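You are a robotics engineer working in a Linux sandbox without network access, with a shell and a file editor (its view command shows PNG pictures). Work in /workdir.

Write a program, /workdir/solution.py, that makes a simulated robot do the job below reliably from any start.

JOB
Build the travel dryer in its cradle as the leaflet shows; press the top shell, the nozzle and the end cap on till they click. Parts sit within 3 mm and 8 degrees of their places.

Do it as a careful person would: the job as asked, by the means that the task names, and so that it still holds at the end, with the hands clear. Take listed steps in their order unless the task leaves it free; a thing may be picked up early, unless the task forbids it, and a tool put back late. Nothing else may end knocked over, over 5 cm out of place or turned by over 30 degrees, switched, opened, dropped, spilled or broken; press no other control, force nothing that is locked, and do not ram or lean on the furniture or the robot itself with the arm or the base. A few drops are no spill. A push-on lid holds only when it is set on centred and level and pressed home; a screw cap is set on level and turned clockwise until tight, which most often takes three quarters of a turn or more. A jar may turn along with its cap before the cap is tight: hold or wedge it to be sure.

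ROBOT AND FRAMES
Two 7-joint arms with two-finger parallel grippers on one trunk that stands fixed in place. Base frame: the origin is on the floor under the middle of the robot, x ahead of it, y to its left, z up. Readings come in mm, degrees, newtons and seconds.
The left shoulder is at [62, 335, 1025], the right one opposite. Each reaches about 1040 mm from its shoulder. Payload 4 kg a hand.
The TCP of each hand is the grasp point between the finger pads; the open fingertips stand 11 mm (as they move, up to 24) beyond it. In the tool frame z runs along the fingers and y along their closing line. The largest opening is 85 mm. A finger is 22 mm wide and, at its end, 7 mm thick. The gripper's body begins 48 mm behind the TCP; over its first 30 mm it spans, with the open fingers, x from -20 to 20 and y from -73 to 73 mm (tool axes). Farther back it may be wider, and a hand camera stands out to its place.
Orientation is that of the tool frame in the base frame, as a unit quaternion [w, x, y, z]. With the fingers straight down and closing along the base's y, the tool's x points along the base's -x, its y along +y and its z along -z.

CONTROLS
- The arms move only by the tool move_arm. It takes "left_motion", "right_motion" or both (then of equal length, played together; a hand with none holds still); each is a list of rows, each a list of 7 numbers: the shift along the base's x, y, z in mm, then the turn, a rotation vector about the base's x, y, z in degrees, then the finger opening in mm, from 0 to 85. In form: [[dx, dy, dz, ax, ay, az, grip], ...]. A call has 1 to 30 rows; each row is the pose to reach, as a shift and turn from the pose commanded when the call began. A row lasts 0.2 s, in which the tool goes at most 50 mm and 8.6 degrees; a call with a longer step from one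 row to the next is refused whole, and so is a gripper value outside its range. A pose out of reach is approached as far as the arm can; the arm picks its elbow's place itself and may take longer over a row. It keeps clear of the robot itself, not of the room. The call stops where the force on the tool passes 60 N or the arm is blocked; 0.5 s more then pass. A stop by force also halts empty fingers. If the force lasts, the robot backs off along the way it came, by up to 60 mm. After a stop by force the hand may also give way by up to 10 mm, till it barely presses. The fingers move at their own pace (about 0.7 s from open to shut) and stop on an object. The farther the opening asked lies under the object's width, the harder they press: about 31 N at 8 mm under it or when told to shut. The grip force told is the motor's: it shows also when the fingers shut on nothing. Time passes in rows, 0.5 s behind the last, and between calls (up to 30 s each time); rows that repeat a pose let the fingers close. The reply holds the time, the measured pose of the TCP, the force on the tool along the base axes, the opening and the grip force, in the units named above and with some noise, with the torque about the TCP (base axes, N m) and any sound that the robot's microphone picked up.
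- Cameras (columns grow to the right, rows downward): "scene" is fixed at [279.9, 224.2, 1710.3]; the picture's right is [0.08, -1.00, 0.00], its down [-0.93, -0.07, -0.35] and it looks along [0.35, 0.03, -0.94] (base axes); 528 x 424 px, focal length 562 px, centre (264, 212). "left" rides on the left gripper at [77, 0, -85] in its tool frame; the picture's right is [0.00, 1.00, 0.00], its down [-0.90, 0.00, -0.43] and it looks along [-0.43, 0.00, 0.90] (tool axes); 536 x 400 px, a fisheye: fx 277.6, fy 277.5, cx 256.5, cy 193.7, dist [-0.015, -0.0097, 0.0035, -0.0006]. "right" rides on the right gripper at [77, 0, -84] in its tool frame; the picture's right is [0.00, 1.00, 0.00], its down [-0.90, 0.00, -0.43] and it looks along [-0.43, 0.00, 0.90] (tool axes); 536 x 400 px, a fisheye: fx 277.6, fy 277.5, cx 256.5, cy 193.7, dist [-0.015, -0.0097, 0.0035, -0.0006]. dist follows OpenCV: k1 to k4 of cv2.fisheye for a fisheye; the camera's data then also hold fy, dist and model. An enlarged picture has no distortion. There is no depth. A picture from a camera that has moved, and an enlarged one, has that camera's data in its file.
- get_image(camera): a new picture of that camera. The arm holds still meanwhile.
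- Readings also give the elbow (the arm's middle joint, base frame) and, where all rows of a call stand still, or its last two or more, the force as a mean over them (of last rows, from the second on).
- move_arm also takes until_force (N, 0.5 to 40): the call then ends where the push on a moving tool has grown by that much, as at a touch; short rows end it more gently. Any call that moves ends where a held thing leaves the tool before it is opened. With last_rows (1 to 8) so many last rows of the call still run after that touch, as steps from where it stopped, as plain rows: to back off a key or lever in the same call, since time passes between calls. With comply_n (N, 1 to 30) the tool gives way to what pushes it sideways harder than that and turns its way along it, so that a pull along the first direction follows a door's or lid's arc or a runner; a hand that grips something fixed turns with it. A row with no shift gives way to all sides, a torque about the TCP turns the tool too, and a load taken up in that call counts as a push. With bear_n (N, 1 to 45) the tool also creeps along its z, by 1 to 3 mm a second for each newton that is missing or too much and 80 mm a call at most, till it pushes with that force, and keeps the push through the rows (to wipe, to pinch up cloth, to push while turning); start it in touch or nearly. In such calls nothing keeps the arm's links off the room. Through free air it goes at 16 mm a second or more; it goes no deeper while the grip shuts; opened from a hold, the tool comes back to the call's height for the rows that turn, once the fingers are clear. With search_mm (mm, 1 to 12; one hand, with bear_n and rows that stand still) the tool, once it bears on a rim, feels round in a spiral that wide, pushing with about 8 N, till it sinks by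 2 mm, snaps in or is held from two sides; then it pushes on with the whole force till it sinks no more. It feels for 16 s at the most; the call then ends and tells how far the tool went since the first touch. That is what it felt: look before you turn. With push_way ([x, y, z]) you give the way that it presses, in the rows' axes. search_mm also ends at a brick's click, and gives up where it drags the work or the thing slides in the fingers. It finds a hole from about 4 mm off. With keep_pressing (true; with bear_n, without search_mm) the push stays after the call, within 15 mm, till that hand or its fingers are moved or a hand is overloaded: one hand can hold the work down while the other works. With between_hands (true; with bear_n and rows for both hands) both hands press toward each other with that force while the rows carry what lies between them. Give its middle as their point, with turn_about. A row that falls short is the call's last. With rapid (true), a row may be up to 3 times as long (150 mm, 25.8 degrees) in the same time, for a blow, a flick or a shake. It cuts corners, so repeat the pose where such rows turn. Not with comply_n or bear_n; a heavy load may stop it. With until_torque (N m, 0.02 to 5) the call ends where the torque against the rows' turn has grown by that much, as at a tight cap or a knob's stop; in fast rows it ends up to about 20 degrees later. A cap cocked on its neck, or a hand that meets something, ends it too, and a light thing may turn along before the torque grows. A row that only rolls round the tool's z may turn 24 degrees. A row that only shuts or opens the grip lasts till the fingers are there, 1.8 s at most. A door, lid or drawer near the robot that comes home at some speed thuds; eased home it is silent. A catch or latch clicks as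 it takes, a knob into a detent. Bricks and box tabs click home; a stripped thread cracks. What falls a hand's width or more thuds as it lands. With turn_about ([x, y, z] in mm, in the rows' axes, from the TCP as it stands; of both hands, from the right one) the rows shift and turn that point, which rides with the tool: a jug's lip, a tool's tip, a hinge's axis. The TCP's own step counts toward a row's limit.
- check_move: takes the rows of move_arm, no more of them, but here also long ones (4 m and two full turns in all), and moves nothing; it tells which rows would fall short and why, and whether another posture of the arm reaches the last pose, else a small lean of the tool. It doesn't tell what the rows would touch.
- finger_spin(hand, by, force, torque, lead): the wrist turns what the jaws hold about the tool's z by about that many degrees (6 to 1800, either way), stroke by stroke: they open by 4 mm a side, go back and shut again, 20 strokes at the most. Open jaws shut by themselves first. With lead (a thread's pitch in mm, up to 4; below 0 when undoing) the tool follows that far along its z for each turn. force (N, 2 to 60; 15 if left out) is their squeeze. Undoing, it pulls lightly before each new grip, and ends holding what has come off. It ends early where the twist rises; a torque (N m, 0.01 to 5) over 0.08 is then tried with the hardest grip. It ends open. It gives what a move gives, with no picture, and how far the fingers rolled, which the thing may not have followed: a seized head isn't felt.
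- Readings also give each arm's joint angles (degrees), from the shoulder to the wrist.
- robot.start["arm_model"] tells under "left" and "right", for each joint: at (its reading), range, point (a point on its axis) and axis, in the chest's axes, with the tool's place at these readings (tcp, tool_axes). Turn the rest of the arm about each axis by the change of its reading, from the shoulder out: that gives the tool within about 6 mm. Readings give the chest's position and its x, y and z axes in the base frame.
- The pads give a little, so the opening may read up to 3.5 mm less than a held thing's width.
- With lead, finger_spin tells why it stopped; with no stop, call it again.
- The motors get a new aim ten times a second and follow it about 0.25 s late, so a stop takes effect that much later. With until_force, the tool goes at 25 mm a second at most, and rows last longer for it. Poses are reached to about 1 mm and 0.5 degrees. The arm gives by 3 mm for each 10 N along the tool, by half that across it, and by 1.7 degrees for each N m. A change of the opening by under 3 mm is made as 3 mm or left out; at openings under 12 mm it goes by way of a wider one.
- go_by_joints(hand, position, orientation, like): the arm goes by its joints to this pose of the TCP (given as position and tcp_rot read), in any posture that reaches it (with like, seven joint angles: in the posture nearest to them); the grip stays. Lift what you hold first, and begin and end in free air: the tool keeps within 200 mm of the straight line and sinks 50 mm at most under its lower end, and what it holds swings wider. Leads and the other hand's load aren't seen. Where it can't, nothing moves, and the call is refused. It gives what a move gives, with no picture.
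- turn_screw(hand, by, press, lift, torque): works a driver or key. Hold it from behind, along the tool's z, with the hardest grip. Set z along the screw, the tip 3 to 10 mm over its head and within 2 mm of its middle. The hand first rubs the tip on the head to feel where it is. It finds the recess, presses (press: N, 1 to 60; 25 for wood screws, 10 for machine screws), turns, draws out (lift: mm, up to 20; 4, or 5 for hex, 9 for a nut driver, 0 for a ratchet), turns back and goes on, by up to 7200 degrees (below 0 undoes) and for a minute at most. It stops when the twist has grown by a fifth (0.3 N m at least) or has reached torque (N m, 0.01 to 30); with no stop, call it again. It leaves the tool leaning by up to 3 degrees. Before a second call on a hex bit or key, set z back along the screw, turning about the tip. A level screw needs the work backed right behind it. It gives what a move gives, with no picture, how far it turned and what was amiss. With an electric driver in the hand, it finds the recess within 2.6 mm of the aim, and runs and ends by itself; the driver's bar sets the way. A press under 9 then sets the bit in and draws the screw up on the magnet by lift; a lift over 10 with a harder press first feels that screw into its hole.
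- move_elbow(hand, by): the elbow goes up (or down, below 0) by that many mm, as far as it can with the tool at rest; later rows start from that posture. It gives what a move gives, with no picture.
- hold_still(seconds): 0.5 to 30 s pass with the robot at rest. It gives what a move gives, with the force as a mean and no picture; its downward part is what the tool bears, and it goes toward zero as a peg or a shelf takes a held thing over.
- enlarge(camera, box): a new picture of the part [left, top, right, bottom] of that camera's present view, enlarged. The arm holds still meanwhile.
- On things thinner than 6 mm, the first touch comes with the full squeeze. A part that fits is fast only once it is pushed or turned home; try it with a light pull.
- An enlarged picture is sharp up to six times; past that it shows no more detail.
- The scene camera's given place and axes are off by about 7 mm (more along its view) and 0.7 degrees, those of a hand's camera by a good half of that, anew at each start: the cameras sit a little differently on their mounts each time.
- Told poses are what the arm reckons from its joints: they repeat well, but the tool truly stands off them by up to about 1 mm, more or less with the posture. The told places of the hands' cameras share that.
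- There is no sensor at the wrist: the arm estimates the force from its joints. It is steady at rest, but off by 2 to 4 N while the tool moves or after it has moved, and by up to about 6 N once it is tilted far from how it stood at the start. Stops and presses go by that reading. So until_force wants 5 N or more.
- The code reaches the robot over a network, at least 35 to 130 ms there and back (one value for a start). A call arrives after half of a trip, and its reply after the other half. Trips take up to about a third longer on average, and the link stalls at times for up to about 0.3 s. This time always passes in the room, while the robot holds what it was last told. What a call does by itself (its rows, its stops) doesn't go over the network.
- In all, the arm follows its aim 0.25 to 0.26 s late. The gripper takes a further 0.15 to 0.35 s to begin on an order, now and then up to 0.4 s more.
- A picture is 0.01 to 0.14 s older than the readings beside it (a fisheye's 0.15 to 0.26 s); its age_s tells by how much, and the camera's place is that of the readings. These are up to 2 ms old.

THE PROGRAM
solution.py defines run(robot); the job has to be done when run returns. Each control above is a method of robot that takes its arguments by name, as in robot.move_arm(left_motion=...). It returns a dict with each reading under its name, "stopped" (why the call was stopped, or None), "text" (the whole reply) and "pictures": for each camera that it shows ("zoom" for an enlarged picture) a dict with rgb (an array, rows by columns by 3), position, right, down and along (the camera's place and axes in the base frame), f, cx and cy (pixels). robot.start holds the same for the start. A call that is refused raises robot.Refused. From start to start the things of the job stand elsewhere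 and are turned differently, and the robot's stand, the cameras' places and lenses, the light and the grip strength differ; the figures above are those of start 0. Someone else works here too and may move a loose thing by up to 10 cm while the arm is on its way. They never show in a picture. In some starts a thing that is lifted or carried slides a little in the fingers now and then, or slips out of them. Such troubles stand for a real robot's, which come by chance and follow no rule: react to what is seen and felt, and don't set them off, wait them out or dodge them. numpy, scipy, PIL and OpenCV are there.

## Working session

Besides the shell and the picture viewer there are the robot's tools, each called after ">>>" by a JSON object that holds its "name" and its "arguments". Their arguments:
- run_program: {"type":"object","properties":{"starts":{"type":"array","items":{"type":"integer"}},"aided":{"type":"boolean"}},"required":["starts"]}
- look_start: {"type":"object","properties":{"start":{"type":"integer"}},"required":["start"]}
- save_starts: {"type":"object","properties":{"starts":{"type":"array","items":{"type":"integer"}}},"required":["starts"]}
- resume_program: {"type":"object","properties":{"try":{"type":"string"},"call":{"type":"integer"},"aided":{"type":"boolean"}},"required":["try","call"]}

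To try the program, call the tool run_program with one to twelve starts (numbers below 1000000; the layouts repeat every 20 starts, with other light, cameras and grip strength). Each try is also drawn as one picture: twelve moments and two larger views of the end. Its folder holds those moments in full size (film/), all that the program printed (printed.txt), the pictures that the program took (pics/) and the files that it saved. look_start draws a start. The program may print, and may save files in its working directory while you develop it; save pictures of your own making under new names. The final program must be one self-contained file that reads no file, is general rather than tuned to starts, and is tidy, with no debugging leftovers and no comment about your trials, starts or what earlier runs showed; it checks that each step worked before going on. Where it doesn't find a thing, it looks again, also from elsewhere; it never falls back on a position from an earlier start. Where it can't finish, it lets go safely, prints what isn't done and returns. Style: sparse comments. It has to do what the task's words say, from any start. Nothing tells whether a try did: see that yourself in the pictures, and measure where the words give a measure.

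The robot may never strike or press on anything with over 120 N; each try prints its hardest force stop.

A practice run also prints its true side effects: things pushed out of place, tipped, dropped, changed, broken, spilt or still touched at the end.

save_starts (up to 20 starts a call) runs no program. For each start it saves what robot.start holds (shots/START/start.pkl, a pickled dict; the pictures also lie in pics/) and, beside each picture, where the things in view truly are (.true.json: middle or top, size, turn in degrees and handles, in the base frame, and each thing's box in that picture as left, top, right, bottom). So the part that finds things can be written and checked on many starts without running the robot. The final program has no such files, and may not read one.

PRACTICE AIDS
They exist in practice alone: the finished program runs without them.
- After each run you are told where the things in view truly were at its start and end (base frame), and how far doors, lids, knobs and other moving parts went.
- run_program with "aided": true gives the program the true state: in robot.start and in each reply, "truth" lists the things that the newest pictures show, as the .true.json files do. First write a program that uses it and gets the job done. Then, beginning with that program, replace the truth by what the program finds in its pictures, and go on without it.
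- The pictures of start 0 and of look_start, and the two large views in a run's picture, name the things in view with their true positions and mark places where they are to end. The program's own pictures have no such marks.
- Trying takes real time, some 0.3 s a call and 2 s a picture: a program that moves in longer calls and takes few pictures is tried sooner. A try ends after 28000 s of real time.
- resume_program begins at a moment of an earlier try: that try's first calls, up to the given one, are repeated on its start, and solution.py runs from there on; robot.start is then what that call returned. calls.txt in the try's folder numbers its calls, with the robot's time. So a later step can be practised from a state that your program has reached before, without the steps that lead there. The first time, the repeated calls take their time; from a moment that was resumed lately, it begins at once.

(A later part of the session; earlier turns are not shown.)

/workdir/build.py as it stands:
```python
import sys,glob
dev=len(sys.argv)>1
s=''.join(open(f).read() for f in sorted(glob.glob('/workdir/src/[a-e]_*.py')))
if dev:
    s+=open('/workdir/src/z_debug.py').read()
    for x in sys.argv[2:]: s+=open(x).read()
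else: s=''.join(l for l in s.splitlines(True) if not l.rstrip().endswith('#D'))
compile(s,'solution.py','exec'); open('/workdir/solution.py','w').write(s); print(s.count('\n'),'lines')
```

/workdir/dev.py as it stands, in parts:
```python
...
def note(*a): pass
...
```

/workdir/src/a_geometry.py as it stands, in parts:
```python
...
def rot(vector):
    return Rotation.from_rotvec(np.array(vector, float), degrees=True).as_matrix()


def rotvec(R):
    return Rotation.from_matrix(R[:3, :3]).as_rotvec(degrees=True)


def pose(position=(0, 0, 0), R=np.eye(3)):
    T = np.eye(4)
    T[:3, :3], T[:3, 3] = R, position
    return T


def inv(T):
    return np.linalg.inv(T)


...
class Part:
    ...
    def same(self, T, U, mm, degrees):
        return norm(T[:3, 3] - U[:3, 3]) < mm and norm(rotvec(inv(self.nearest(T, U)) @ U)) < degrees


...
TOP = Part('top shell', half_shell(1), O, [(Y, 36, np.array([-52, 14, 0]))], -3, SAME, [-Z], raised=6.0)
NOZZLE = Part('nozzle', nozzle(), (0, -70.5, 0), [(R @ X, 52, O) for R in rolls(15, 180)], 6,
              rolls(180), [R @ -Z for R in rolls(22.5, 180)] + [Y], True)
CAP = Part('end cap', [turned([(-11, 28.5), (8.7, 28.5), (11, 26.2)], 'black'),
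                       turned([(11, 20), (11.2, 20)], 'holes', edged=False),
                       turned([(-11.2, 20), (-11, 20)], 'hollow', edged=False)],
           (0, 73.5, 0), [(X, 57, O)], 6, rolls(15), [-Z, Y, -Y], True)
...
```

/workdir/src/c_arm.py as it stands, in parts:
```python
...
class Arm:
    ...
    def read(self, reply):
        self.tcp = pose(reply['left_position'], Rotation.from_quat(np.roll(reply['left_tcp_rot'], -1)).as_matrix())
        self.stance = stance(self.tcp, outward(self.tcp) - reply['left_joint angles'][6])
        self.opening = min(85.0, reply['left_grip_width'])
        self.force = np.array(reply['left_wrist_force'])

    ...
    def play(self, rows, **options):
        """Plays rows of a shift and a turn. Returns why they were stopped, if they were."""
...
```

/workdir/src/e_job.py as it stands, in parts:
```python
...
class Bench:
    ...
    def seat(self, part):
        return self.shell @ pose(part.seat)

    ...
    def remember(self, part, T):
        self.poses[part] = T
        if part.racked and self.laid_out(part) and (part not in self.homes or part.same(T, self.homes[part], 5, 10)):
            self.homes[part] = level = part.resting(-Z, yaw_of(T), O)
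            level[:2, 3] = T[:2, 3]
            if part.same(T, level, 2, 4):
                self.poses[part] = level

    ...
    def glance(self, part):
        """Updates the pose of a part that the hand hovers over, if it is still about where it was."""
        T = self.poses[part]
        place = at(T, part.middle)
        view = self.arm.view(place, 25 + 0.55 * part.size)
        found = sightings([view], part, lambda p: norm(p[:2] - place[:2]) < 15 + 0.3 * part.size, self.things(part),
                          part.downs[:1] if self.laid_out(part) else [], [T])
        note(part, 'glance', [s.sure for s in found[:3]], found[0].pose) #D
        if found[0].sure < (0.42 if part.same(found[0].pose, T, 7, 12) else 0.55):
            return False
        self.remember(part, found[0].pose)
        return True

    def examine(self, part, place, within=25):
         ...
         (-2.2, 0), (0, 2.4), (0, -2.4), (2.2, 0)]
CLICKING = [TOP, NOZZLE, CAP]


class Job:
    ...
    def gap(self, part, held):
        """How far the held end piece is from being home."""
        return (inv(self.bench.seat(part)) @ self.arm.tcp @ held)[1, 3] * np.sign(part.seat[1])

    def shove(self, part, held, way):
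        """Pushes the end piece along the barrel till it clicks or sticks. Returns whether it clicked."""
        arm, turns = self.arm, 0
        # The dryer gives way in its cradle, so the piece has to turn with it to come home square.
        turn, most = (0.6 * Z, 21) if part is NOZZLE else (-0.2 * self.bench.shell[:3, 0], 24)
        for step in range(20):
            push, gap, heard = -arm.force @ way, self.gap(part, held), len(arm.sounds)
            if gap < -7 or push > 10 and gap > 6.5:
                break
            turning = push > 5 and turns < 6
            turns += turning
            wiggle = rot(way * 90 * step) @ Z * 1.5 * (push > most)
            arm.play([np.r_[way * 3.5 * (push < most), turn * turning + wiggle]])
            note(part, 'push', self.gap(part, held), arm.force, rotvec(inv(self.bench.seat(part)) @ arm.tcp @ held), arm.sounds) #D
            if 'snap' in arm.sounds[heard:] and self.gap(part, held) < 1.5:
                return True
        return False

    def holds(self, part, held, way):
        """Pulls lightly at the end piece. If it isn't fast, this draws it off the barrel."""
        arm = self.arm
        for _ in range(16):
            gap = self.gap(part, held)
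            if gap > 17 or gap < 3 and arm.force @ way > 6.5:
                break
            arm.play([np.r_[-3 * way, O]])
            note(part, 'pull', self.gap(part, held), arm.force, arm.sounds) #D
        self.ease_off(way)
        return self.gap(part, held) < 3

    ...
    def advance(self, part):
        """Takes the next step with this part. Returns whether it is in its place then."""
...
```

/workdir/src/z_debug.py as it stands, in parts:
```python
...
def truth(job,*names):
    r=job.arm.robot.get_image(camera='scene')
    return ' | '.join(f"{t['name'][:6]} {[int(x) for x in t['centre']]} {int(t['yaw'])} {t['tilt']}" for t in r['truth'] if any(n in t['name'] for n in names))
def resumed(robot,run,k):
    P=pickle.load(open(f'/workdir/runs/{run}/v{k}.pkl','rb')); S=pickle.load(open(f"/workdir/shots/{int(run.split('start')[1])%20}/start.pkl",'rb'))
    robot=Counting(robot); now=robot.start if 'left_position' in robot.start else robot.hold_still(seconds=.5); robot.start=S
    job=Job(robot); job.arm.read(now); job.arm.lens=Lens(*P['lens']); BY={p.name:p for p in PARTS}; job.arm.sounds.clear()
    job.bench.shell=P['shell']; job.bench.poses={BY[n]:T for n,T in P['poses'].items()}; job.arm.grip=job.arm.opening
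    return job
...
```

```bash
cd /workdir && cat > x3.py <<'E'

def T_(job): return truth(job,'nozzle','bottom')
def shove(job,part,held,way):
    arm=job.arm; before=arm.clicks; seat=job.bench.seat(part); full=0; want=18
    off=np.array(OFF)
    for step in range(40):
        push=-arm.force@way
        now=inv(seat)@arm.tcp@held; dx,_,dz=now[:3,3]
        note(part,'push',job.gap(part,held),[dx,dz],arm.force,rotvec(now),off,arm.sounds,T_(job) if step%8==7 else '')
        if arm.clicks>before: return True
        if push>17.5 or full:
            full+=1; want=8
            if full>3: off=rot(Y*(full-4)*65)@X*min(2,0.3*(full-4)**.7)
        aim=np.array([-0.2*dz,-0.5*dz,0.6*dx])+off
        arm.play([np.r_[way*np.clip(want-push+(2 if not full else 0),-3.5,3.5),seat[:3,:3]@np.clip(aim-rotvec(now),-2,2)]])
    return False
def run(robot):
    job=resumed(robot,'041_start5',52); job.arm.sounds.append('snap'); job.arm.grip=0
    job.bench.poses[TOP]=job.bench.seat(TOP); job.bench.homes={p:job.bench.poses[p] for p in (NOZZLE,CAP)}
    job.bench.spots=lambda part:[]
    def sh(part,held,way):
        if not shove(job,part,held,way): raise KeyError
        return True
    job.shove=sh
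    with suppress(KeyError): job.advance(NOZZLE)
OFF=[-4.,0,0]
E
python3 build.py dev x3.py
```

```text
1633 lines
```

>>> {"name": "resume_program", "arguments": {"try": "041_start5", "call": 295, "aided": true}}

```text
start 5: the program ran to its end; ended at 479 s after 72 calls; force stops 0; side effects: td lower is still touched; td upper is still touched; td nozzle is still touched; picture: runs/048_start5/film.png
truly, at the start (base frame, mm): heater middle [794.0, 542.0, 760.0], turned -171.0 degrees; fan motor middle [784.0, 610.0, 760.0], turned -96.0 degrees; mouth grille middle [682.0, 520.0, 761.0], turned 0.0 degrees; intake screen middle [682.0, 600.0, 764.0], turned 0.0 degrees; cold shot button middle [573.0, 418.0, 750.0], turned -72.0 degrees; switch block middle [604.0, 254.0, 750.0], turned 74.0 degrees; capacitor middle [590.0, 100.0, 750.0], turned 131.0 degrees; cord inlet middle [565.0, 197.0, 750.0], turned 96.0 degrees; top shell middle [734.0, 195.0, 763.0], turned -92.0 degrees; slim nozzle middle [596.0, 510.0, 766.0], turned 90.0 degrees; end cap middle [595.0, 611.0, 769.0], turned 180.0 degrees; new fan middle [668.0, 47.0, 752.0], turned -90.0 degrees; filter cap middle [728.0, -88.0, 884.0], turned -25.0 degrees; blow-dryer body middle [750.0, -42.0, 813.0], turned -25.0 degrees
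truly, at the end (base frame, mm): heater middle [743.0, 374.0, 788.0], turned 48.0 degrees; mouth grille middle [744.0, 343.0, 787.0], turned 50.0 degrees; cold shot button middle [699.0, 402.0, 787.0], turned -88.0 degrees; switch block middle [670.0, 401.0, 786.0], turned -88.0 degrees; top shell middle [689.0, 394.0, 803.0], turned -88.0 degrees; slim nozzle middle [745.0, 309.0, 786.0], turned 38.0 degrees; end cap middle [595.0, 611.0, 769.0], turned 180.0 degrees; bottom shell middle [690.0, 395.0, 773.0], turned -88.0 degrees; travel dryer leaflet middle [935.0, 395.0, 873.0], turned -90.0 degrees; new fan middle [668.0, 47.0, 752.0], turned -90.0 degrees; blow-dryer body middle [750.0, -42.0, 813.0], turned -25.0 degrees; filter cap middle [728.0, -88.0, 884.0], turned -25.0 degrees
```

```bash
cd /workdir; grep -E "push|pull|enter|slid|PRINT" runs/048_*/log.txt | cut -c22-200
```

```text
id -1.5 0.79
ter 0 0 10.9 [2.1 -8.9 -0.70]
ter 0 1.3 11.7 [0.60 -9.2 -1.7]
ter 0 -1.3 8.4 [2.1 -6.3 -2.3]
sh 8.4 [0.45 -1.5] [2.1 -6.3 -2.3] [0.16 -0.16 -0.07] [-4.0 0.00 0.00] [snap] 
sh 7.0 [1.0 -0.38] [3.1 -8.0 -1.3] [-2.1 0.64 0.25] [-4.0 0.00 0.00] [snap] 
sh 4.3 [0.91 -0.56] [2.9 -8.3 -0.90] [-3.6 0.32 0.66] [-4.0 0.00 0.00] [snap] 
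sh 3.6 [1.2 -0.25] [3.5 -10.4 -0.40] [-4.1 -0.01 0.33] [-4.0 0.00 0.00] [snap] 
sh 2.1 [2.2 0.86] [3.8 -12.2 -0.70] [-4.3 -0.09 0.66] [-4.0 0.00 0.00] [snap] 
sh 0.96 [2.6 1.5] [5.1 -13.8 -1.0] [-4.7 -0.17 1.3] [-4.0 0.00 0.00] [snap] 
sh -0.65 [3.5 1.9] [5.6 -16.3 -0.10] [-4.3 -0.90 1.3] [-4.0 0.00 0.00] [snap] 
sh -3.2 [3.9 2.0] [5.5 -16.5 0.50] [-4.5 -0.98 2.4] [-4.0 0.00 0.00] [snap] slim n [747, 310, 790] -14 88 | bottom [691, 395, 773] -87 2
sh -3.5 [4.2 2.2] [6.6 -19.5 0.20] [-4.4 -1.1 2.6] [-4.0 0.00 0.00] [snap] 
sh -3.7 [4.2 2.2] [6.7 -17.2 -0.10] [-4.1 -1.1 2.7] [-4.0 0.00 0.00] [snap] 
sh -3.4 [3.9 2.0] [7.0 -13.5 -0.30] [-4.1 -1.1 2.4] [-4.0 0.00 0.00] [snap] 
sh -3.2 [3.4 1.4] [5.2 -10.1 -0.80] [-4.3 -0.74 2.3] [-4.0 0.00 0.00] [snap] 
sh -2.3 [2.6 0.52] [5.4 -8.9 0.20] [-2.4 -0.65 2.0] [0.00 0.00 0.00] [snap] 
sh -1.9 [1.8 -0.30] [3.4 -8.5 -0.40] [-0.32 -0.49 1.5] [0.13 0.00 -0.27] [snap] 
sh -1.1 [1.4 -0.50] [2.4 -8.7 -0.50] [-0.32 0.16 0.90] [-0.31 0.00 -0.37] [snap] 
sh -1.1 [1.5 -0.80] [2.4 -7.5 -0.10] [-0.16 0.16 0.90] [-0.63 0.00 0.17] [snap] slim n [745, 308, 786] 25 93 | bottom [690, 394, 772] -89 1
sh -1.4 [1.7 -0.40] [4.6 -7.8 -0.60] [-0.16 0.49 1.1] [-0.14 0.00 0.78] [snap] 
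sh -2.3 [2.1 -0.40] [4.2 -8.0 -1.0] [0.41 0.08 1.7] [0.76 0.00 0.53] [snap] 
sh -1.5 [1.2 -1.3] [3.3 -8.4 -1.1] [1.1 0.33 1.2] [0.91 0.00 -0.53] [snap] 
sh -0.72 [1.00 -0.80] [3.0 -9.6 -0.30] [0.16 0.65 -0.23] [-0.10 0.00 -1.2] [snap] 
sh -0.91 [1.4 -0.30] [2.4 -7.1 -0.10] [-0.65 0.81 -0.15] [-1.2 0.00 -0.44] [snap] 
sh -1.9 [2.0 -0.29] [4.9 -7.0 -0.90] [-1.1 -0.25 1.2] [-0.99 0.00 0.99] [snap] 
sh -2.8 [2.4 -0.20] [4.3 -7.8 -0.90] [0.57 0.24 2.5] [0.51 0.00 1.4] [snap] 
sh -2.6 [1.9 -0.40] [6.1 -8.7 -0.80] [1.2 0.08 2.2] [1.6 0.00 0.14] [snap] slim n [745, 309, 786] 37 94 | bottom [690, 395, 773] -88 2
sh -1.6 [1.3 -0.90] [3.4 -9.0 -0.40] [1.2 0.25 0.74] [0.85 0.00 -1.5] [snap] 
sh -0.79 [1.1 -0.20] [2.2 -8.5 -1.3] [-0.33 0.49 -0.88] [-1.0 0.00 -1.5] [snap] 
sh -1.4 [1.6 0.11] [4.4 -5.9 -1.0] [-1.7 -0.08 0.42] [-1.9 0.00 0.33] [snap] 
sh -2.3 [1.9 0.31] [3.2 -8.2 -0.30] [-1.1 -0.16 2.0] [-0.52 0.00 1.9] [snap] 
sh -3.0 [2.4 0.40] [2.2 -7.8 -0.80] [1.1 -0.08 2.5] [1.5 0.00 1.3] [snap] 
sh -2.0 [1.6 -0.20] [2.5 -8.8 -0.10] [1.6 0.00 1.7] [1.8 0.00 -0.85] [snap] 
sh -0.98 [1.0 -0.60] [2.6 -9.3 -1.1] [0.00 -0.16 -0.39] [-0.00 0.00 -2.0] [snap] 
sh -1.0 [1.4 -0.59] [1.4 -6.9 -1.4] [-1.4 0.24 -0.56] [-1.8 0.00 -0.85] [snap] slim n [744, 308, 787] 12 91 | bottom [690, 394, 772] -88 2
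sh -1.4 [1.7 -0.69] [3.2 -7.8 -0.80] [-1.5 0.16 0.58] [-1.5 0.00 1.3] [snap] 
sh -2.4 [2.2 -0.40] [4.0 -7.2 -0.60] [0.32 0.16 2.4] [0.52 0.00 1.9] [snap] 
sh -2.1 [1.6 -0.50] [4.9 -8.4 -0.40] [1.9 0.33 2.2] [2.0 0.00 0.35] [snap] 
sh -1.6 [1.4 -0.40] [2.3 -8.5 -0.30] [1.5 0.73 0.90] [1.1 0.00 -1.6] [snap] 
sh -0.65 [0.87 -0.20] [2.1 -9.0 0.70] [-0.49 -0.00 -0.88] [-1.0 0.00 -1.7] [snap] 
sh -0.94 [1.7 0.02] [3.6 -7.0 -0.30] [-2.0 -0.09 0.09] [-2.0 0.00 0.17] [snap] 
sh -2.0 [1.6 0.10] [4.3 -7.3 -0.20] [-0.49 -0.16 1.7] [-0.68 0.00 1.9] [snap] 
sh -2.5 [2.1 0.30] [3.1 -7.4 -1.2] [1.3 -0.16 2.4] [1.4 0.00 1.4] [snap] slim n [746, 310, 787] 37 94 | bottom [690, 395, 773] -88 2
```

```bash
cd /workdir && grep -h "nozzle glance" runs/041_*/log.txt | sed 's/.*\]\[//' | tr '\n' ' '; echo; grep -h "cap glance" runs/041_*/log.txt | sed 's/.*\]\[//' | tr '\n' ' '; echo; for d in runs/041_*; do echo -n "${d#runs/041_} "; grep -c "cap push" $d/log.txt | tr '\n' ' '; grep -c "cap enter" $d/log.txt| tr '\n' ' '; grep -c "nozzle enter" $d/log.txt | tr '\n' ' '; grep "cap push" $d/log.txt | tail -1 | cut -c24-100; done; grep "end cap" runs/041_start27/log.txt | tail -28 | cut -c20-110
```

```text
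0.47 0.36 -0.03] 0.76 -0.29 -0.17] 0.55 -2.0 -0.23] 1.2 -2.7 -0.49] 0.86 -0.50 -0.19] 0.76 -0.89 -0.43] 0.97 0.19 -0.09] 0.98 -0.12 -0.06] 0.36 -0.29 -0.00] 0.83 0.15 -0.32] 1.4 -0.70 -0.54] 
-0.27 -0.07 0.36] -0.33 -0.01 0.18] 0.00 -2.9 -179.7] 0.81 0.00 -0.10] -0.26 0.00 0.20] -0.47 0.03 0.08] -0.83 -0.03 0.08] 0.00 -2.0 -179.9] 0.65 0.00 -0.39] -0.31 0.01 -0.09] -0.23 -0.04 0.25] -0.05 0.00 0.05] -0.10 -0.04 0.22] -0.56 -0.13 -0.06] 
start19 7 1 1 ush -0.55 [3.8 19.0 -1.0] [-0.41 0.08 0.24] [snap snap snap]
start21 7 1 1 ush 0.48 [2.2 18.8 -1.9] [-0.32 -0.32 0.23] [snap snap snap]
start22 7 1 1 ush -0.61 [-1.3 19.8 2.6] [-0.24 -0.24 0.32] [snap snap snap]
start24 8 1 1 ush 0.35 [1.5 24.1 -0.70] [-0.32 -0.16 0.05] [snap snap snap]
start26 8 1 1 ush 0.15 [0.70 23.3 -0.60] [-0.49 -0.00 0.03] [snap snap snap]
start27 7 1 1 ush 0.27 [-2.4 20.5 1.6] [-0.08 0.08 0.66] [snap snap snap]
start28 7 1 1 ush 0.25 [0.00 19.4 -1.6] [-0.65 0.00 0.64] [snap snap snap]
start3 7 1 1 ush -0.24 [2.0 17.6 -0.50] [0.00 -0.16 0.44] [snap snap snap]
start31 0 0 0 start34 7 1 1 ush -0.30 [5.5 19.2 -1.6] [-0.08 -0.24 0.31] [snap snap snap]
start36 0 0 0 start5 8 1 4 ush -0.64 [5.6 22.6 -3.1] [-0.24 -0.41 0.09] [snap snap snap]
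survey 0.70 T[599.5 459.4 768.5][0.13 -0.06 -1.9]
ap take [599.5 459.3 782.2 88.1 0.13 -0.06 0.00] put [743.9 315.2 799.0 89.7 0.00 -0.00 0.0
ap glance [0.72 0.67 0.45] T[595.4 458.8 768.0][0.00 -2.0 -179.9]
ap take [595.4 459.2 781.7 -89.9 -1.3 -0.00 0.00] put [743.9 315.2 799.0 89.7 0.00 -0.00 0.
ap glance [0.97 0.75 0.73] T[595.3 458.8 767.9][0.65 0.00 -0.39]
ap take [595.3 458.6 781.6 89.6 0.65 -0.00 0.00] put [743.9 315.2 799.0 89.7 0.00 -0.00 0.0
ap glance [0.88 0.72 0.53] T[595.1 460.9 767.5][-0.31 0.01 -0.09]
ap take [595.1 461.0 781.2 89.9 -0.31 0.01 0.00] put [743.9 315.2 799.0 89.7 0.00 -0.00 0.0
ap grip 57.2 [0.40 -0.04 0.24]
ap in hand 0.81 [-0.26 0.03 0.00]
ap slid -0.08 0.76
ap enter 0 0 5.0 [1.5 0.10 1.2]
ap push 2.1 [0.30 1.5 0.20] [-0.89 0.08 0.09] [snap snap]
ap push 1.7 [0.40 4.6 0.40] [-0.65 -0.00 0.25] [snap snap]
ap push 1.4 [0.30 8.4 0.60] [-0.41 0.08 0.41] [snap snap]
ap push 1.2 [-1.0 11.4 0.70] [-0.24 0.08 0.41] [snap snap]
ap push 1.2 [-1.2 14.9 1.1] [-0.08 0.08 0.58] [snap snap]
ap push 0.97 [-0.40 17.5 1.0] [-0.08 0.08 0.66] [snap snap]
ap push 0.27 [-2.4 20.5 1.6] [-0.08 0.08 0.66] [snap snap snap]
```

```bash
cd /workdir && python3 - <<'E'
p='src/e_job.py'; s=open(p).read()
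a=s.index("    def shove(self"); b=s.index("    def holds(self")
s=s[:a]+'''    def shove(self, part, held, way):
        """Pushes the end piece along the barrel till it clicks or sticks. Returns whether it clicked."""
        arm, seat = self.arm, self.bench.seat(part)
        # The dryer rides up in its cradle and turns; the piece clicks only if it turns along and lies square.
        most, turn, rocking = (18, [-1.3, -1.5, 2.6], ROCKING) if part is NOZZLE else (24, [-0.6, 0, 0.3], ROCKING / 2)
        rocking = iter([0] + list(rocking))
        for _ in range(60):
            push, gap, heard = -arm.force @ way, self.gap(part, held), len(arm.sounds)
            pitch = next(rocking, None) if push > most - 2 else 0
            if gap < -8 or push > 10 and gap > 6.5 or pitch is None:
                break
            aim = np.array(turn) * (np.clip((push - 3) / 12, 0, 1) if part is NOZZLE else 1) + pitch * X
            step = seat[:3, :3] @ np.clip(aim - rotvec(inv(seat) @ arm.tcp @ held), -1.5, 1.5)
            arm.play([np.r_[way * 3.5 * (push < most), step + yaw * Z] for yaw in ((0, 1.5, 1.5, 0, -1.5, -1.5, 0) if pitch else [0])])
            note(part, 'push', self.gap(part, held), arm.force, rotvec(inv(seat) @ arm.tcp @ held), pitch, arm.sounds) #D
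            if 'snap' in arm.sounds[heard:] and self.gap(part, held) < 1.5:
                return True
        return False

'''+s[b:]
s=s.replace('''CLICKING = [TOP, NOZZLE, CAP]
''','''ROCKING = np.r_[-0.7:-4.3:-0.7, -3.5:2.9:0.7, 2.1:-2.2:-0.7] + 0.01
CLICKING = [TOP, NOZZLE, CAP]
''')
s=s.replace('''        note(part, 'glance', [s.sure for s in found[:3]], found[0].pose) #D
        if found[0].sure < (0.42 if part.same(found[0].pose, T, 7, 12) else 0.55):
            return False
        self.remember(part, found[0].pose)
        return True
''','''        sure, U = max(((seen.sure * (1.25 if part.same(seen.pose, T, 7, 12) else 1), seen.pose) for seen in found),
                      key=lambda seen: seen[0])
        note(part, 'glance', [s.sure for s in found[:3]], U) #D
        if sure > 0.53:
            self.remember(part, U)
        return sure > 0.53
''')
open(p,'w').write(s)
E
cat > x3.py <<'E'

def run(robot):
    job=resumed(robot,'041_start5',52); job.arm.sounds.append('snap'); job.arm.grip=0
    job.bench.poses[TOP]=job.bench.seat(TOP); job.bench.homes={p:job.bench.poses[p] for p in (NOZZLE,CAP)}
    job.bench.spots=lambda part:[]
    sh0=job.shove
    def sh(part,held,way):
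        if not sh0(part,held@pose(R=rot(OFF)),way): raise KeyError
        return True
    job.shove=sh
    with suppress(KeyError): job.advance(NOZZLE)
    note(truth(job,'fan m','nozzle','bottom'))
OFF=[-3.,0,0]
E
python3 build.py dev x3.py
```

```text
1623 lines
```

>>> {"name": "resume_program", "arguments": {"try": "041_start5", "call": 295, "aided": true}}

```text
start 5: the program ran to its end; ended at 448 s after 30 calls; force stops 0; side effects: none; picture: runs/049_start5/film.png
truly, at the start (base frame, mm): heater middle [794.0, 542.0, 760.0], turned -171.0 degrees; fan motor middle [784.0, 610.0, 760.0], turned -96.0 degrees; mouth grille middle [682.0, 520.0, 761.0], turned 0.0 degrees; intake screen middle [682.0, 600.0, 764.0], turned 0.0 degrees; cold shot button middle [573.0, 418.0, 750.0], turned -72.0 degrees; switch block middle [604.0, 254.0, 750.0], turned 74.0 degrees; capacitor middle [590.0, 100.0, 750.0], turned 131.0 degrees; cord inlet middle [565.0, 197.0, 750.0], turned 96.0 degrees; top shell middle [734.0, 195.0, 763.0], turned -92.0 degrees; slim nozzle middle [596.0, 510.0, 766.0], turned 90.0 degrees; end cap middle [595.0, 611.0, 769.0], turned 180.0 degrees; new fan middle [668.0, 47.0, 752.0], turned -90.0 degrees; filter cap middle [728.0, -88.0, 884.0], turned -25.0 degrees; blow-dryer body middle [750.0, -42.0, 813.0], turned -25.0 degrees
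truly, at the end (base frame, mm): heater middle [743.0, 372.0, 786.0], turned 89.0 degrees; mouth grille middle [743.0, 340.0, 785.0], turned 174.0 degrees; cold shot button middle [700.0, 401.0, 785.0], turned -90.0 degrees; switch block middle [671.0, 400.0, 785.0], turned -90.0 degrees; top shell middle [690.0, 393.0, 801.0], turned -90.0 degrees; slim nozzle middle [744.0, 306.0, 785.0], turned 73.0 degrees; end cap middle [595.0, 611.0, 769.0], turned 180.0 degrees; bottom shell middle [690.0, 393.0, 771.0], turned -90.0 degrees; travel dryer leaflet middle [935.0, 395.0, 873.0], turned -90.0 degrees; new fan middle [668.0, 47.0, 752.0], turned -90.0 degrees; blow-dryer body middle [750.0, -42.0, 813.0], turned -25.0 degrees; filter cap middle [728.0, -88.0, 884.0], turned -25.0 degrees; dryer repair leaflet middle [935.0, -88.0, 873.0], turned -90.0 degrees
```

```bash
cd /workdir; grep -E "push|pull|enter|slid|PRINT|bottom" runs/049_*/log.txt | cut -c12-200; sed -i 's/^OFF=.*/OFF=[2.5,0,1.5]/' x3.py; python3 build.py dev x3.py
```

```text
 nozzle slid 0.07 0.86
 nozzle enter 0 0 8.5 [1.2 -7.4 -1.0]
 nozzle push 4.8 [2.2 -7.7 -1.0] [-1.9 -0.50 0.56] 0 [snap]
 nozzle push 3.8 [0.70 -9.8 -0.30] [-0.89 -0.83 1.0] 0 [snap]
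 nozzle push 2.7 [2.6 -12.9 -0.10] [-0.57 -0.84 1.1] 0 [snap]
 nozzle push 1.2 [6.1 -14.5 -1.2] [-1.3 -1.3 2.5] 0 [snap]
 nozzle push 0.35 [4.5 -17.0 0.20] [-1.4 -1.5 2.3] 0 [snap]
 nozzle push -3.2 [4.6 -16.7 0.30] [-1.5 -1.9 2.5] 0 [snap snap]
 slim n [744, 306, 785] 73 93 | bottom [690, 393, 771] -90 0
1623 lines
```

>>> {"name": "resume_program", "arguments": {"try": "041_start5", "call": 295, "aided": true}}

```text
start 5: the program ran to its end; ended at 456 s after 35 calls; force stops 0; side effects: none; picture: runs/050_start5/film.png
truly, at the start (base frame, mm): heater middle [794.0, 542.0, 760.0], turned -171.0 degrees; fan motor middle [784.0, 610.0, 760.0], turned -96.0 degrees; mouth grille middle [682.0, 520.0, 761.0], turned 0.0 degrees; intake screen middle [682.0, 600.0, 764.0], turned 0.0 degrees; cold shot button middle [573.0, 418.0, 750.0], turned -72.0 degrees; switch block middle [604.0, 254.0, 750.0], turned 74.0 degrees; capacitor middle [590.0, 100.0, 750.0], turned 131.0 degrees; cord inlet middle [565.0, 197.0, 750.0], turned 96.0 degrees; top shell middle [734.0, 195.0, 763.0], turned -92.0 degrees; slim nozzle middle [596.0, 510.0, 766.0], turned 90.0 degrees; end cap middle [595.0, 611.0, 769.0], turned 180.0 degrees; new fan middle [668.0, 47.0, 752.0], turned -90.0 degrees; filter cap middle [728.0, -88.0, 884.0], turned -25.0 degrees; blow-dryer body middle [750.0, -42.0, 813.0], turned -25.0 degrees
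truly, at the end (base frame, mm): heater middle [743.0, 371.0, 786.0], turned 95.0 degrees; mouth grille middle [743.0, 340.0, 785.0], turned 42.0 degrees; cold shot button middle [700.0, 401.0, 785.0], turned -90.0 degrees; switch block middle [672.0, 400.0, 785.0], turned -90.0 degrees; top shell middle [690.0, 395.0, 801.0], turned -89.0 degrees; slim nozzle middle [743.0, 307.0, 787.0], turned -89.0 degrees; end cap middle [595.0, 611.0, 769.0], turned 180.0 degrees; bottom shell middle [690.0, 393.0, 771.0], turned -90.0 degrees; travel dryer leaflet middle [935.0, 395.0, 873.0], turned -90.0 degrees; new fan middle [668.0, 47.0, 752.0], turned -90.0 degrees; blow-dryer body middle [750.0, -42.0, 813.0], turned -25.0 degrees; filter cap middle [728.0, -88.0, 884.0], turned -25.0 degrees
```

```bash
cd /workdir; grep -E "push|pull|enter|slid|PRINT|bottom" runs/050_*/log.txt | cut -c12-200
```

```text
 nozzle slid 0.25 0.89
 nozzle enter 0 0 8.8 [2.3 -7.7 -1.1]
 nozzle push 7.3 [2.1 -9.6 -1.0] [0.63 -0.57 0.47] 0 [snap]
 nozzle push 4.7 [2.4 -9.2 -0.20] [-0.83 -0.85 1.6] 0 [snap]
 nozzle push 3.7 [3.7 -11.8 -0.10] [-1.1 -0.94 1.3] 0 [snap]
 nozzle push 2.5 [3.4 -14.2 -0.30] [-0.83 -1.0 1.9] 0 [snap]
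 nozzle push 0.31 [6.0 -15.7 -1.4] [-1.5 -1.8 2.2] 0 [snap]
 nozzle push -0.91 [6.7 -17.6 -1.2] [-1.4 -1.7 2.7] 0 [snap]
 nozzle push -2.8 [6.7 -19.5 -0.70] [-1.4 -1.5 3.0] 0 [snap]
 nozzle push -2.7 [7.1 -19.6 -1.5] [-2.1 -1.1 2.3] -0.69 [snap]
 nozzle push -2.9 [7.4 -18.7 0.40] [-2.5 -1.6 2.5] -1.4 [snap]
 nozzle push -2.9 [7.8 -17.1 1.9] [-3.3 -1.3 2.6] -2.1 [snap]
 nozzle push -4.9 [7.4 -19.1 1.0] [-4.3 -1.6 2.7] -2.8 [snap snap]
 slim n [743, 307, 787] -89 86 | bottom [690, 393, 771] -90 0
```

```bash
cd /workdir && wc -l src/*.py && cat src/a_geometry.py
```

```text
  305 src/a_geometry.py
  379 src/b_vision.py
  155 src/c_arm.py
   52 src/collect.py
  162 src/d_plan.py
  555 src/e_job.py
   54 src/z_debug.py
 1662 total
"""Builds the travel dryer in its cradle with the left arm and its hand camera. Lengths in mm, angles in degrees."""
import itertools
import re
from collections import Counter, namedtuple
from contextlib import suppress
from dataclasses import dataclass, field
from functools import cache, cached_property

import cv2
import numpy as np
from scipy.ndimage import gaussian_filter1d, maximum_filter, maximum_filter1d
from scipy.spatial import ConvexHull, cKDTree
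from scipy.spatial.transform import Rotation

TABLE = 740.0
X, Y, Z = np.eye(3)


# ---------------------------------------------------------------- poses

def rot(vector):
    return Rotation.from_rotvec(np.array(vector, float), degrees=True).as_matrix()


def rotvec(R):
    return Rotation.from_matrix(R[:3, :3]).as_rotvec(degrees=True)


def pose(position=(0, 0, 0), R=np.eye(3)):
    T = np.eye(4)
    T[:3, :3], T[:3, 3] = R, position
    return T


def inv(T):
    return np.linalg.inv(T)


def at(T, points):
    return np.asarray(points, float) @ T[:3, :3].T + T[:3, 3]


def norm(v):
    return np.linalg.norm(v, axis=-1)


def unit(v):
    return v / np.maximum(norm(v), 1e-9)[..., None]


def dot(a, b):
    return (a * b).sum(-1)


def swing(a, b):
    """Rotation vector of the shortest turn from direction a to direction b."""
    axis = np.cross(a, b)
    return unit(axis) * np.degrees(np.arctan2(norm(axis), a @ b))


def yaw_of(T):
    return np.degrees(np.arctan2(-T[0, 1], T[1, 1]))


def wrap(angle):
    return (angle + 180) % 360 - 180


# ---------------------------------------------------------------- shapes

class Solid:
    """A convex body of one material, with points sampled along its edges and inside it."""

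    def __init__(self, points, stuff='black', blunt=0.0, edged=True, spacing=1.5):
        points = np.array(points, float)
        hull = ConvexHull(points)
        self.points, self.volume, self.stuff, self.blunt = points[hull.vertices], hull.volume, stuff, blunt
        self.planes = np.unique(hull.equations.round(3), axis=0)
        samples = []
        for i, facet in enumerate(hull.simplices if edged else []):
            for k, j in enumerate(hull.neighbors[i]):
                n1, n2 = hull.equations[[i, j], :3]
                a, b = points[np.delete(facet, k)]
                length = norm(b - a) - 3 * blunt
                if j > i and n1 @ n2 < 0.9999 and length > 0:
                    count = max(1, round(length / spacing))
                    for s in (np.arange(count) + 0.5) / count - 0.5:
                        samples.append([(a + b) / 2 + unit(b - a) * length * s, unit(b - a), n1, n2])
        self.edges = np.array(samples).reshape(-1, 4, 3)
        mix = np.random.default_rng(0).dirichlet(np.full(len(self.points), 2.5 / len(self.points)), 40)
        self.spots = mix @ self.points

    def hides(self, eye, points):
        near = self.planes[:, :3] @ eye + self.planes[:, 3] - 0.03
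        far = points @ self.planes[:, :3].T + self.planes[:, 3] - 0.03
        with np.errstate(divide='ignore', invalid='ignore'):
            t = near / (near - far)
        enter = np.where(near > 0, np.where(far < near, t, 2), 0).max(1)
        leave = np.where((near <= 0) & (far > 0), t, 1).min(1)
        return enter < leave

    def distance(self, points):
        return (points @ self.planes[:, :3].T + self.planes[:, 3]).max(1)


def clearance(points, things, most=12.0):
    """How near the points come to these shapes at their poses."""
    for shape, T in things:
        local = at(inv(T), points)
        for solid in shape:
            near = local[((local > solid.points.min(0) - most) & (local < solid.points.max(0) + most)).all(1)]
            if len(near):
                most = min(most, solid.distance(near).min())
    return most


def corners(xs, ys, zs):
    return np.array(list(itertools.product(xs, ys, zs)), float)


def block(x, y, z, stuff, centre=(0, 0, 0)):
    return Solid(corners((-x / 2, x / 2), (-y / 2, y / 2), (-z / 2, z / 2)) + centre, stuff, blunt=0.9)


def rings(profile, angles):
    """Points of circles about the y axis; profile lists (y, radius)."""
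    a = np.radians(angles)
    return np.vstack([np.stack([r * np.cos(a), np.full(len(a), y), r * np.sin(a)], 1) for y, r in profile])


def turned(profile, stuff, **options):
    return Solid(rings(profile, np.arange(0, 360, 7.5)), stuff, **options)


def octagon(y0, y1, stuff):
    return Solid(rings([(y0, 21.65), (y1, 21.65)], np.arange(22.5, 360, 45)), stuff, blunt=1.2)


def disc(radius, stuff):
    return [turned([(-2.5, radius - 1), (-1.5, radius), (1.5, radius), (2.5, radius - 1)], stuff)]


def half_shell(side):
    """The top (side 1) or bottom (side -1) shell; origin on the barrel's axis, the handle along -x."""
    sections = ([(-73.7, 23.0), (-60.4, 23.0)], [(-60.4, 26.0), (-57.7, 26.0)],
                [(-57.7, 25.2), (-8.8, 29.9), (43.9, 29.9), (59.8, 27.8)],
                [(59.8, 28.5), (62.3, 28.5)], [(62.3, 25.5), (73.7, 25.5)])
    barrel = [Solid(rings(s, side * np.linspace(0, 180, 25)), 'red', spacing=2.5) for s in sections]
    for solid in barrel:
        p, along = solid.edges[:, 0], solid.edges[:, 1]
        solid.edges = solid.edges[(abs(p[:, 2]) > 0.01) | (abs(along[:, 0]) < 0.9)]
    points = []
    for z, inset in ((0, 0), (8.5, 0), (10.6, 0.4), (12.4, 1.6), (13.6, 3.4), (14, 5.5)):
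        for y, first in ((26, 90), (2, 180)):
            for a in np.radians(first + np.arange(0, 91, 30)):
                points.append([-129.7 + (6 - inset) * np.cos(a), y + (6 - inset) * np.sin(a), side * z])
        points += [[-22, -4 + inset, side * z], [-22, 32 - inset, side * z]]
    handle = Solid(points, 'red', spacing=2.5)
    x, y, z = handle.edges[:, 0].T
    notched = (abs(z) < 5) & ((abs(y - 14) < 10) | (y < 0) & ((abs(x + 72) < 12) | (abs(x + 43) < 7)))
    handle.edges = handle.edges[~notched & ((abs(x + 101) > 13) | (side > 0))]
    return barrel + [handle]


def nozzle():
    a = np.radians(np.arange(0, 360, 15))
    slot = np.stack([21 * np.sign(np.cos(a + 1e-3)) + 6 * np.cos(a), np.full(len(a), -40), 6 * np.sin(a)], 1)
    return [turned([(-10, 26), (10, 26)], 'black'),
            Solid(np.vstack([slot, rings([(-10, 26)], np.arange(0, 360, 7.5))]), 'black')]


def rolls(step, end=360):
    return [rot(Y * a) for a in np.arange(0, end, step)]


def flipped(turns):
    return turns + [R @ rot(Z * 180) for R in turns]


@dataclass(eq=False)
class Part:
    """A part in its own frame, which lies along the shell's axes when the part is seated."""
    name: str
    shape: list
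    seat: tuple                 # in the shell's frame
    jaws: list                  # ways to hold it: closing line, width, middle; the first is the one for seating
    depth: float                # how far the fingertips then pass that middle
    alike: list                 # turns that leave it the same
    downs: list                 # sides it can lie on, the proper one first
    racked: bool = False        # it is round, and stands in a rack
    raised: float = 0.0         # how far over the table it rests

    @cached_property
    def points(self):
        return np.vstack([solid.points for solid in self.shape])

    @cached_property
    def cloud(self):
        points = np.vstack([self.points] + [solid.edges[:, 0] for solid in self.shape])
        return points[::len(points) // 400 + 1]

    @cached_property
    def size(self):
        return np.ptp(self.points, axis=0).max()

    @cached_property
    def big(self):
        return bool(self.size > 100)

    @cached_property
    def middle(self):
        solids = [solid for solid in self.shape if solid.stuff == self.shape[0].stuff]
        return np.average([solid.points.mean(0) for solid in solids], 0, [solid.volume for solid in solids])

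    @cached_property
    def attitudes(self):
        """Ways in which it may be turned after a fall."""
        if self.big:
            tilts = [O] + [rot(Z * a) @ X * 18 for a in range(0, 360, 60)]
            return [rot(tilt) @ rot(Z * yaw) for tilt in tilts for yaw in range(0, 360, 10)]
        return Rotation.random(max(120, 2000 // len(self.alike)), random_state=1).as_matrix()

    def resting(self, down, yaw, place):
        """Its pose on this side with its middle over a place."""
        R = rot(Z * yaw) @ rot(X * 180 if down[2] > 0.99 else swing(down, -Z))
        return pose([*(place - R @ self.middle)[:2], TABLE + self.raised - (self.points @ R[2]).min()], R)

    def spin(self, down):
        """How many of the turns about this direction leave it the same."""
        return sum(R @ down @ down > 0.999 for R in self.alike)

    def upright(self, T):
        return max((T[:3, :3] @ R)[2, 2] for R in self.alike) > 0.98

    def nearest(self, T, to):
        """Of the poses that come to the same as T, the one nearest to another."""
        turn = T[:3, :3].T @ to[:3, :3]
        return T @ pose(R=max(self.alike, key=lambda R: np.vdot(R, turn)))

    def same(self, T, U, mm, degrees):
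        return norm(T[:3, 3] - U[:3, 3]) < mm and norm(rotvec(inv(self.nearest(T, U)) @ U)) < degrees


O = np.zeros(3)
SAME = [np.eye(3)]
BOTTOM = Part('bottom shell', half_shell(-1), O, [], 0, SAME, [-Z], raised=15.4)
SCREEN = Part('intake screen', disc(23.5, 'blue'), (0, 54.4, 0), [(Y, 5, O), (X, 47, O)], -7,
              flipped(rolls(15)), [-Z, Y], True)
GRILLE = Part('mouth grille', disc(21, 'silver'), (0, -52.5, 0), [(Y, 5, O), (X, 42, O)], -7,
              flipped(rolls(15)), [-Z, Y], True)
HEATER = Part('heater', [turned([(-12, 18), (12, 18)], 'coil', edged=False), octagon(-22, -12, 'cream'),
                         octagon(12, 22, 'cream')],
              (0, -20.7, 0), [(X, 40, O), (Y, 44, O)], -1, flipped(rolls(45)), [-Z, Y])
MOTOR = Part('fan motor', [octagon(-11, 11, 'black'), turned([(16, 17), (27.5, 17)], 'white', edged=False),
                           turned([(-11.2, 12), (11.2, 12)], 'silver', edged=False)],
             (0, 18, 0), [(X, 40, O), (Y, 38.5, 8.2 * Y)], -1, rolls(45), [-Z, Y, -Y])
SWITCH = Part('switch block', [block(34, 20, 21, 'white'), block(10, 12, 9, 'silver', -16 * Y)],
              (-72, 14, -0.9), [(X, 34, O), (Y, 32, -6 * Y), (Z, 21, O)], -1, rolls(180), [-Z, X, Y])
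BUTTON = Part('cold shot button', [block(13, 20, 21, 'blue'), block(10, 12, 9, 'blue', -16 * Y)],
              (-43, 14, -0.9), [(Y, 32, -6 * Y), (X, 13, O), (Z, 21, O)], -1, rolls(180), [-Z, X, Y])
INLET = Part('cord inlet', [block(16, 24, 21, 'black'),
                            Solid([[x, y, z] for x, y in ((-5.6, 0), (4.4, -5.9), (4.4, 5.9)) for z in (10.55, 10.65)], 'white')],
             (-125.3, 14, -0.9), [(Y, 24, O), (X, 16, O), (Z, 21, O)], -2, SAME, [-Z, X, -X, Y, -Y, Z])
CAPACITOR = Part('capacitor', [block(12, 22, 21, 'yellow')], (-101, 14, -0.9), [(Y, 22, O), (X, 12, O), (Z, 21, O)], -2,
                 flipped(rolls(180)), [-Z, X, Y])
TOP = Part('top shell', half_shell(1), O, [(Y, 36, np.array([-52, 14, 0]))], -3, SAME, [-Z], raised=6.0)
NOZZLE = Part('nozzle', nozzle(), (0, -70.5, 0), [(R @ X, 52, O) for R in rolls(15, 180)], 6,
              rolls(180), [R @ -Z for R in rolls(22.5, 180)] + [Y], True)
CAP = Part('end cap', [turned([(-11, 28.5), (8.7, 28.5), (11, 26.2)], 'black'),
                       turned([(11, 20), (11.2, 20)], 'holes', edged=False),
                       turned([(-11.2, 20), (-11, 20)], 'hollow', edged=False)],
           (0, 73.5, 0), [(X, 57, O)], 6, rolls(15), [-Z, Y, -Y], True)
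INNARDS = [SCREEN, GRILLE, HEATER, MOTOR, SWITCH, BUTTON, INLET, CAPACITOR]
PARTS = INNARDS + [TOP, NOZZLE, CAP]

# In the shell's frame: the bottom shell as a hollow trough, the cradle, and the room that other things take up.
TROUGH = [Solid(rings([(-73.7, 23), (-60, 26), (-8.8, 29.9), (60, 29.9), (73.7, 25.5), (-73.7, 21), (73.7, 21)],
                      [a, a + 15, a + 30]), edged=False) for a in range(180, 360, 30)] + BOTTOM.shape[-1:]
CRADLE = [Solid(corners(xs, ys, (-46, top)), edged=False) for xs, ys, top in
          (((-41, 41), (-49, -35), -14), ((-41, 41), (43, 57), -14), ((-113, -93), (-15, 43), -3))]
SURROUNDINGS = [Solid([[x, y, z] for x, z in ((99, -46), (600, -46), (600, 670)) for y in (-900, 400)], edged=False),
                Solid(corners((-50, 100), (-700, -348), (-46, 125)), edged=False)]


def fingertip(opening):
    """How far the fingertips stand beyond the TCP."""
    return np.sqrt(57.5 ** 2 - (opening / 2 - 5.6) ** 2) - 33


def pad_faces(opening):
    """The grey sides of the finger pads that face the hand camera, in the tool frame."""
    zs = fingertip(opening) - np.array([2.6, 36.6])
    return [Solid(corners((10.9, 11), s * (opening / 2 + np.array([1.42, 6.47])), zs), 'silver') for s in (-1, 1)]


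def gripper(opening):
    """Boxes (x, y and z ranges in the tool frame) that hold the fingers, the hand and its camera."""
    tip, half = fingertip(opening), opening / 2
    boxes = [((-20, 20), (-71, 71), (-90, -48)), ((-45, 45), (-45, 45), (-200, -85)), ((45, 100), (-30, 30), (-130, -72))]
    for s in (-1, 1):
        boxes += [((-11, 11), (s * half, s * (half + 7)), (tip - 6.5, tip)),
                  ((-11, 11), (s * half, s * (half + 13.5)), (tip - 41, tip - 6.5)),
                  ((-14, 14), (s * half, s * (half + 32)), (tip - 52, tip - 41)),
                  ((-17, 17), (s * min(half, 20), s * max(half + 32, 57)), (-48, tip - 52))]
    return boxes
```

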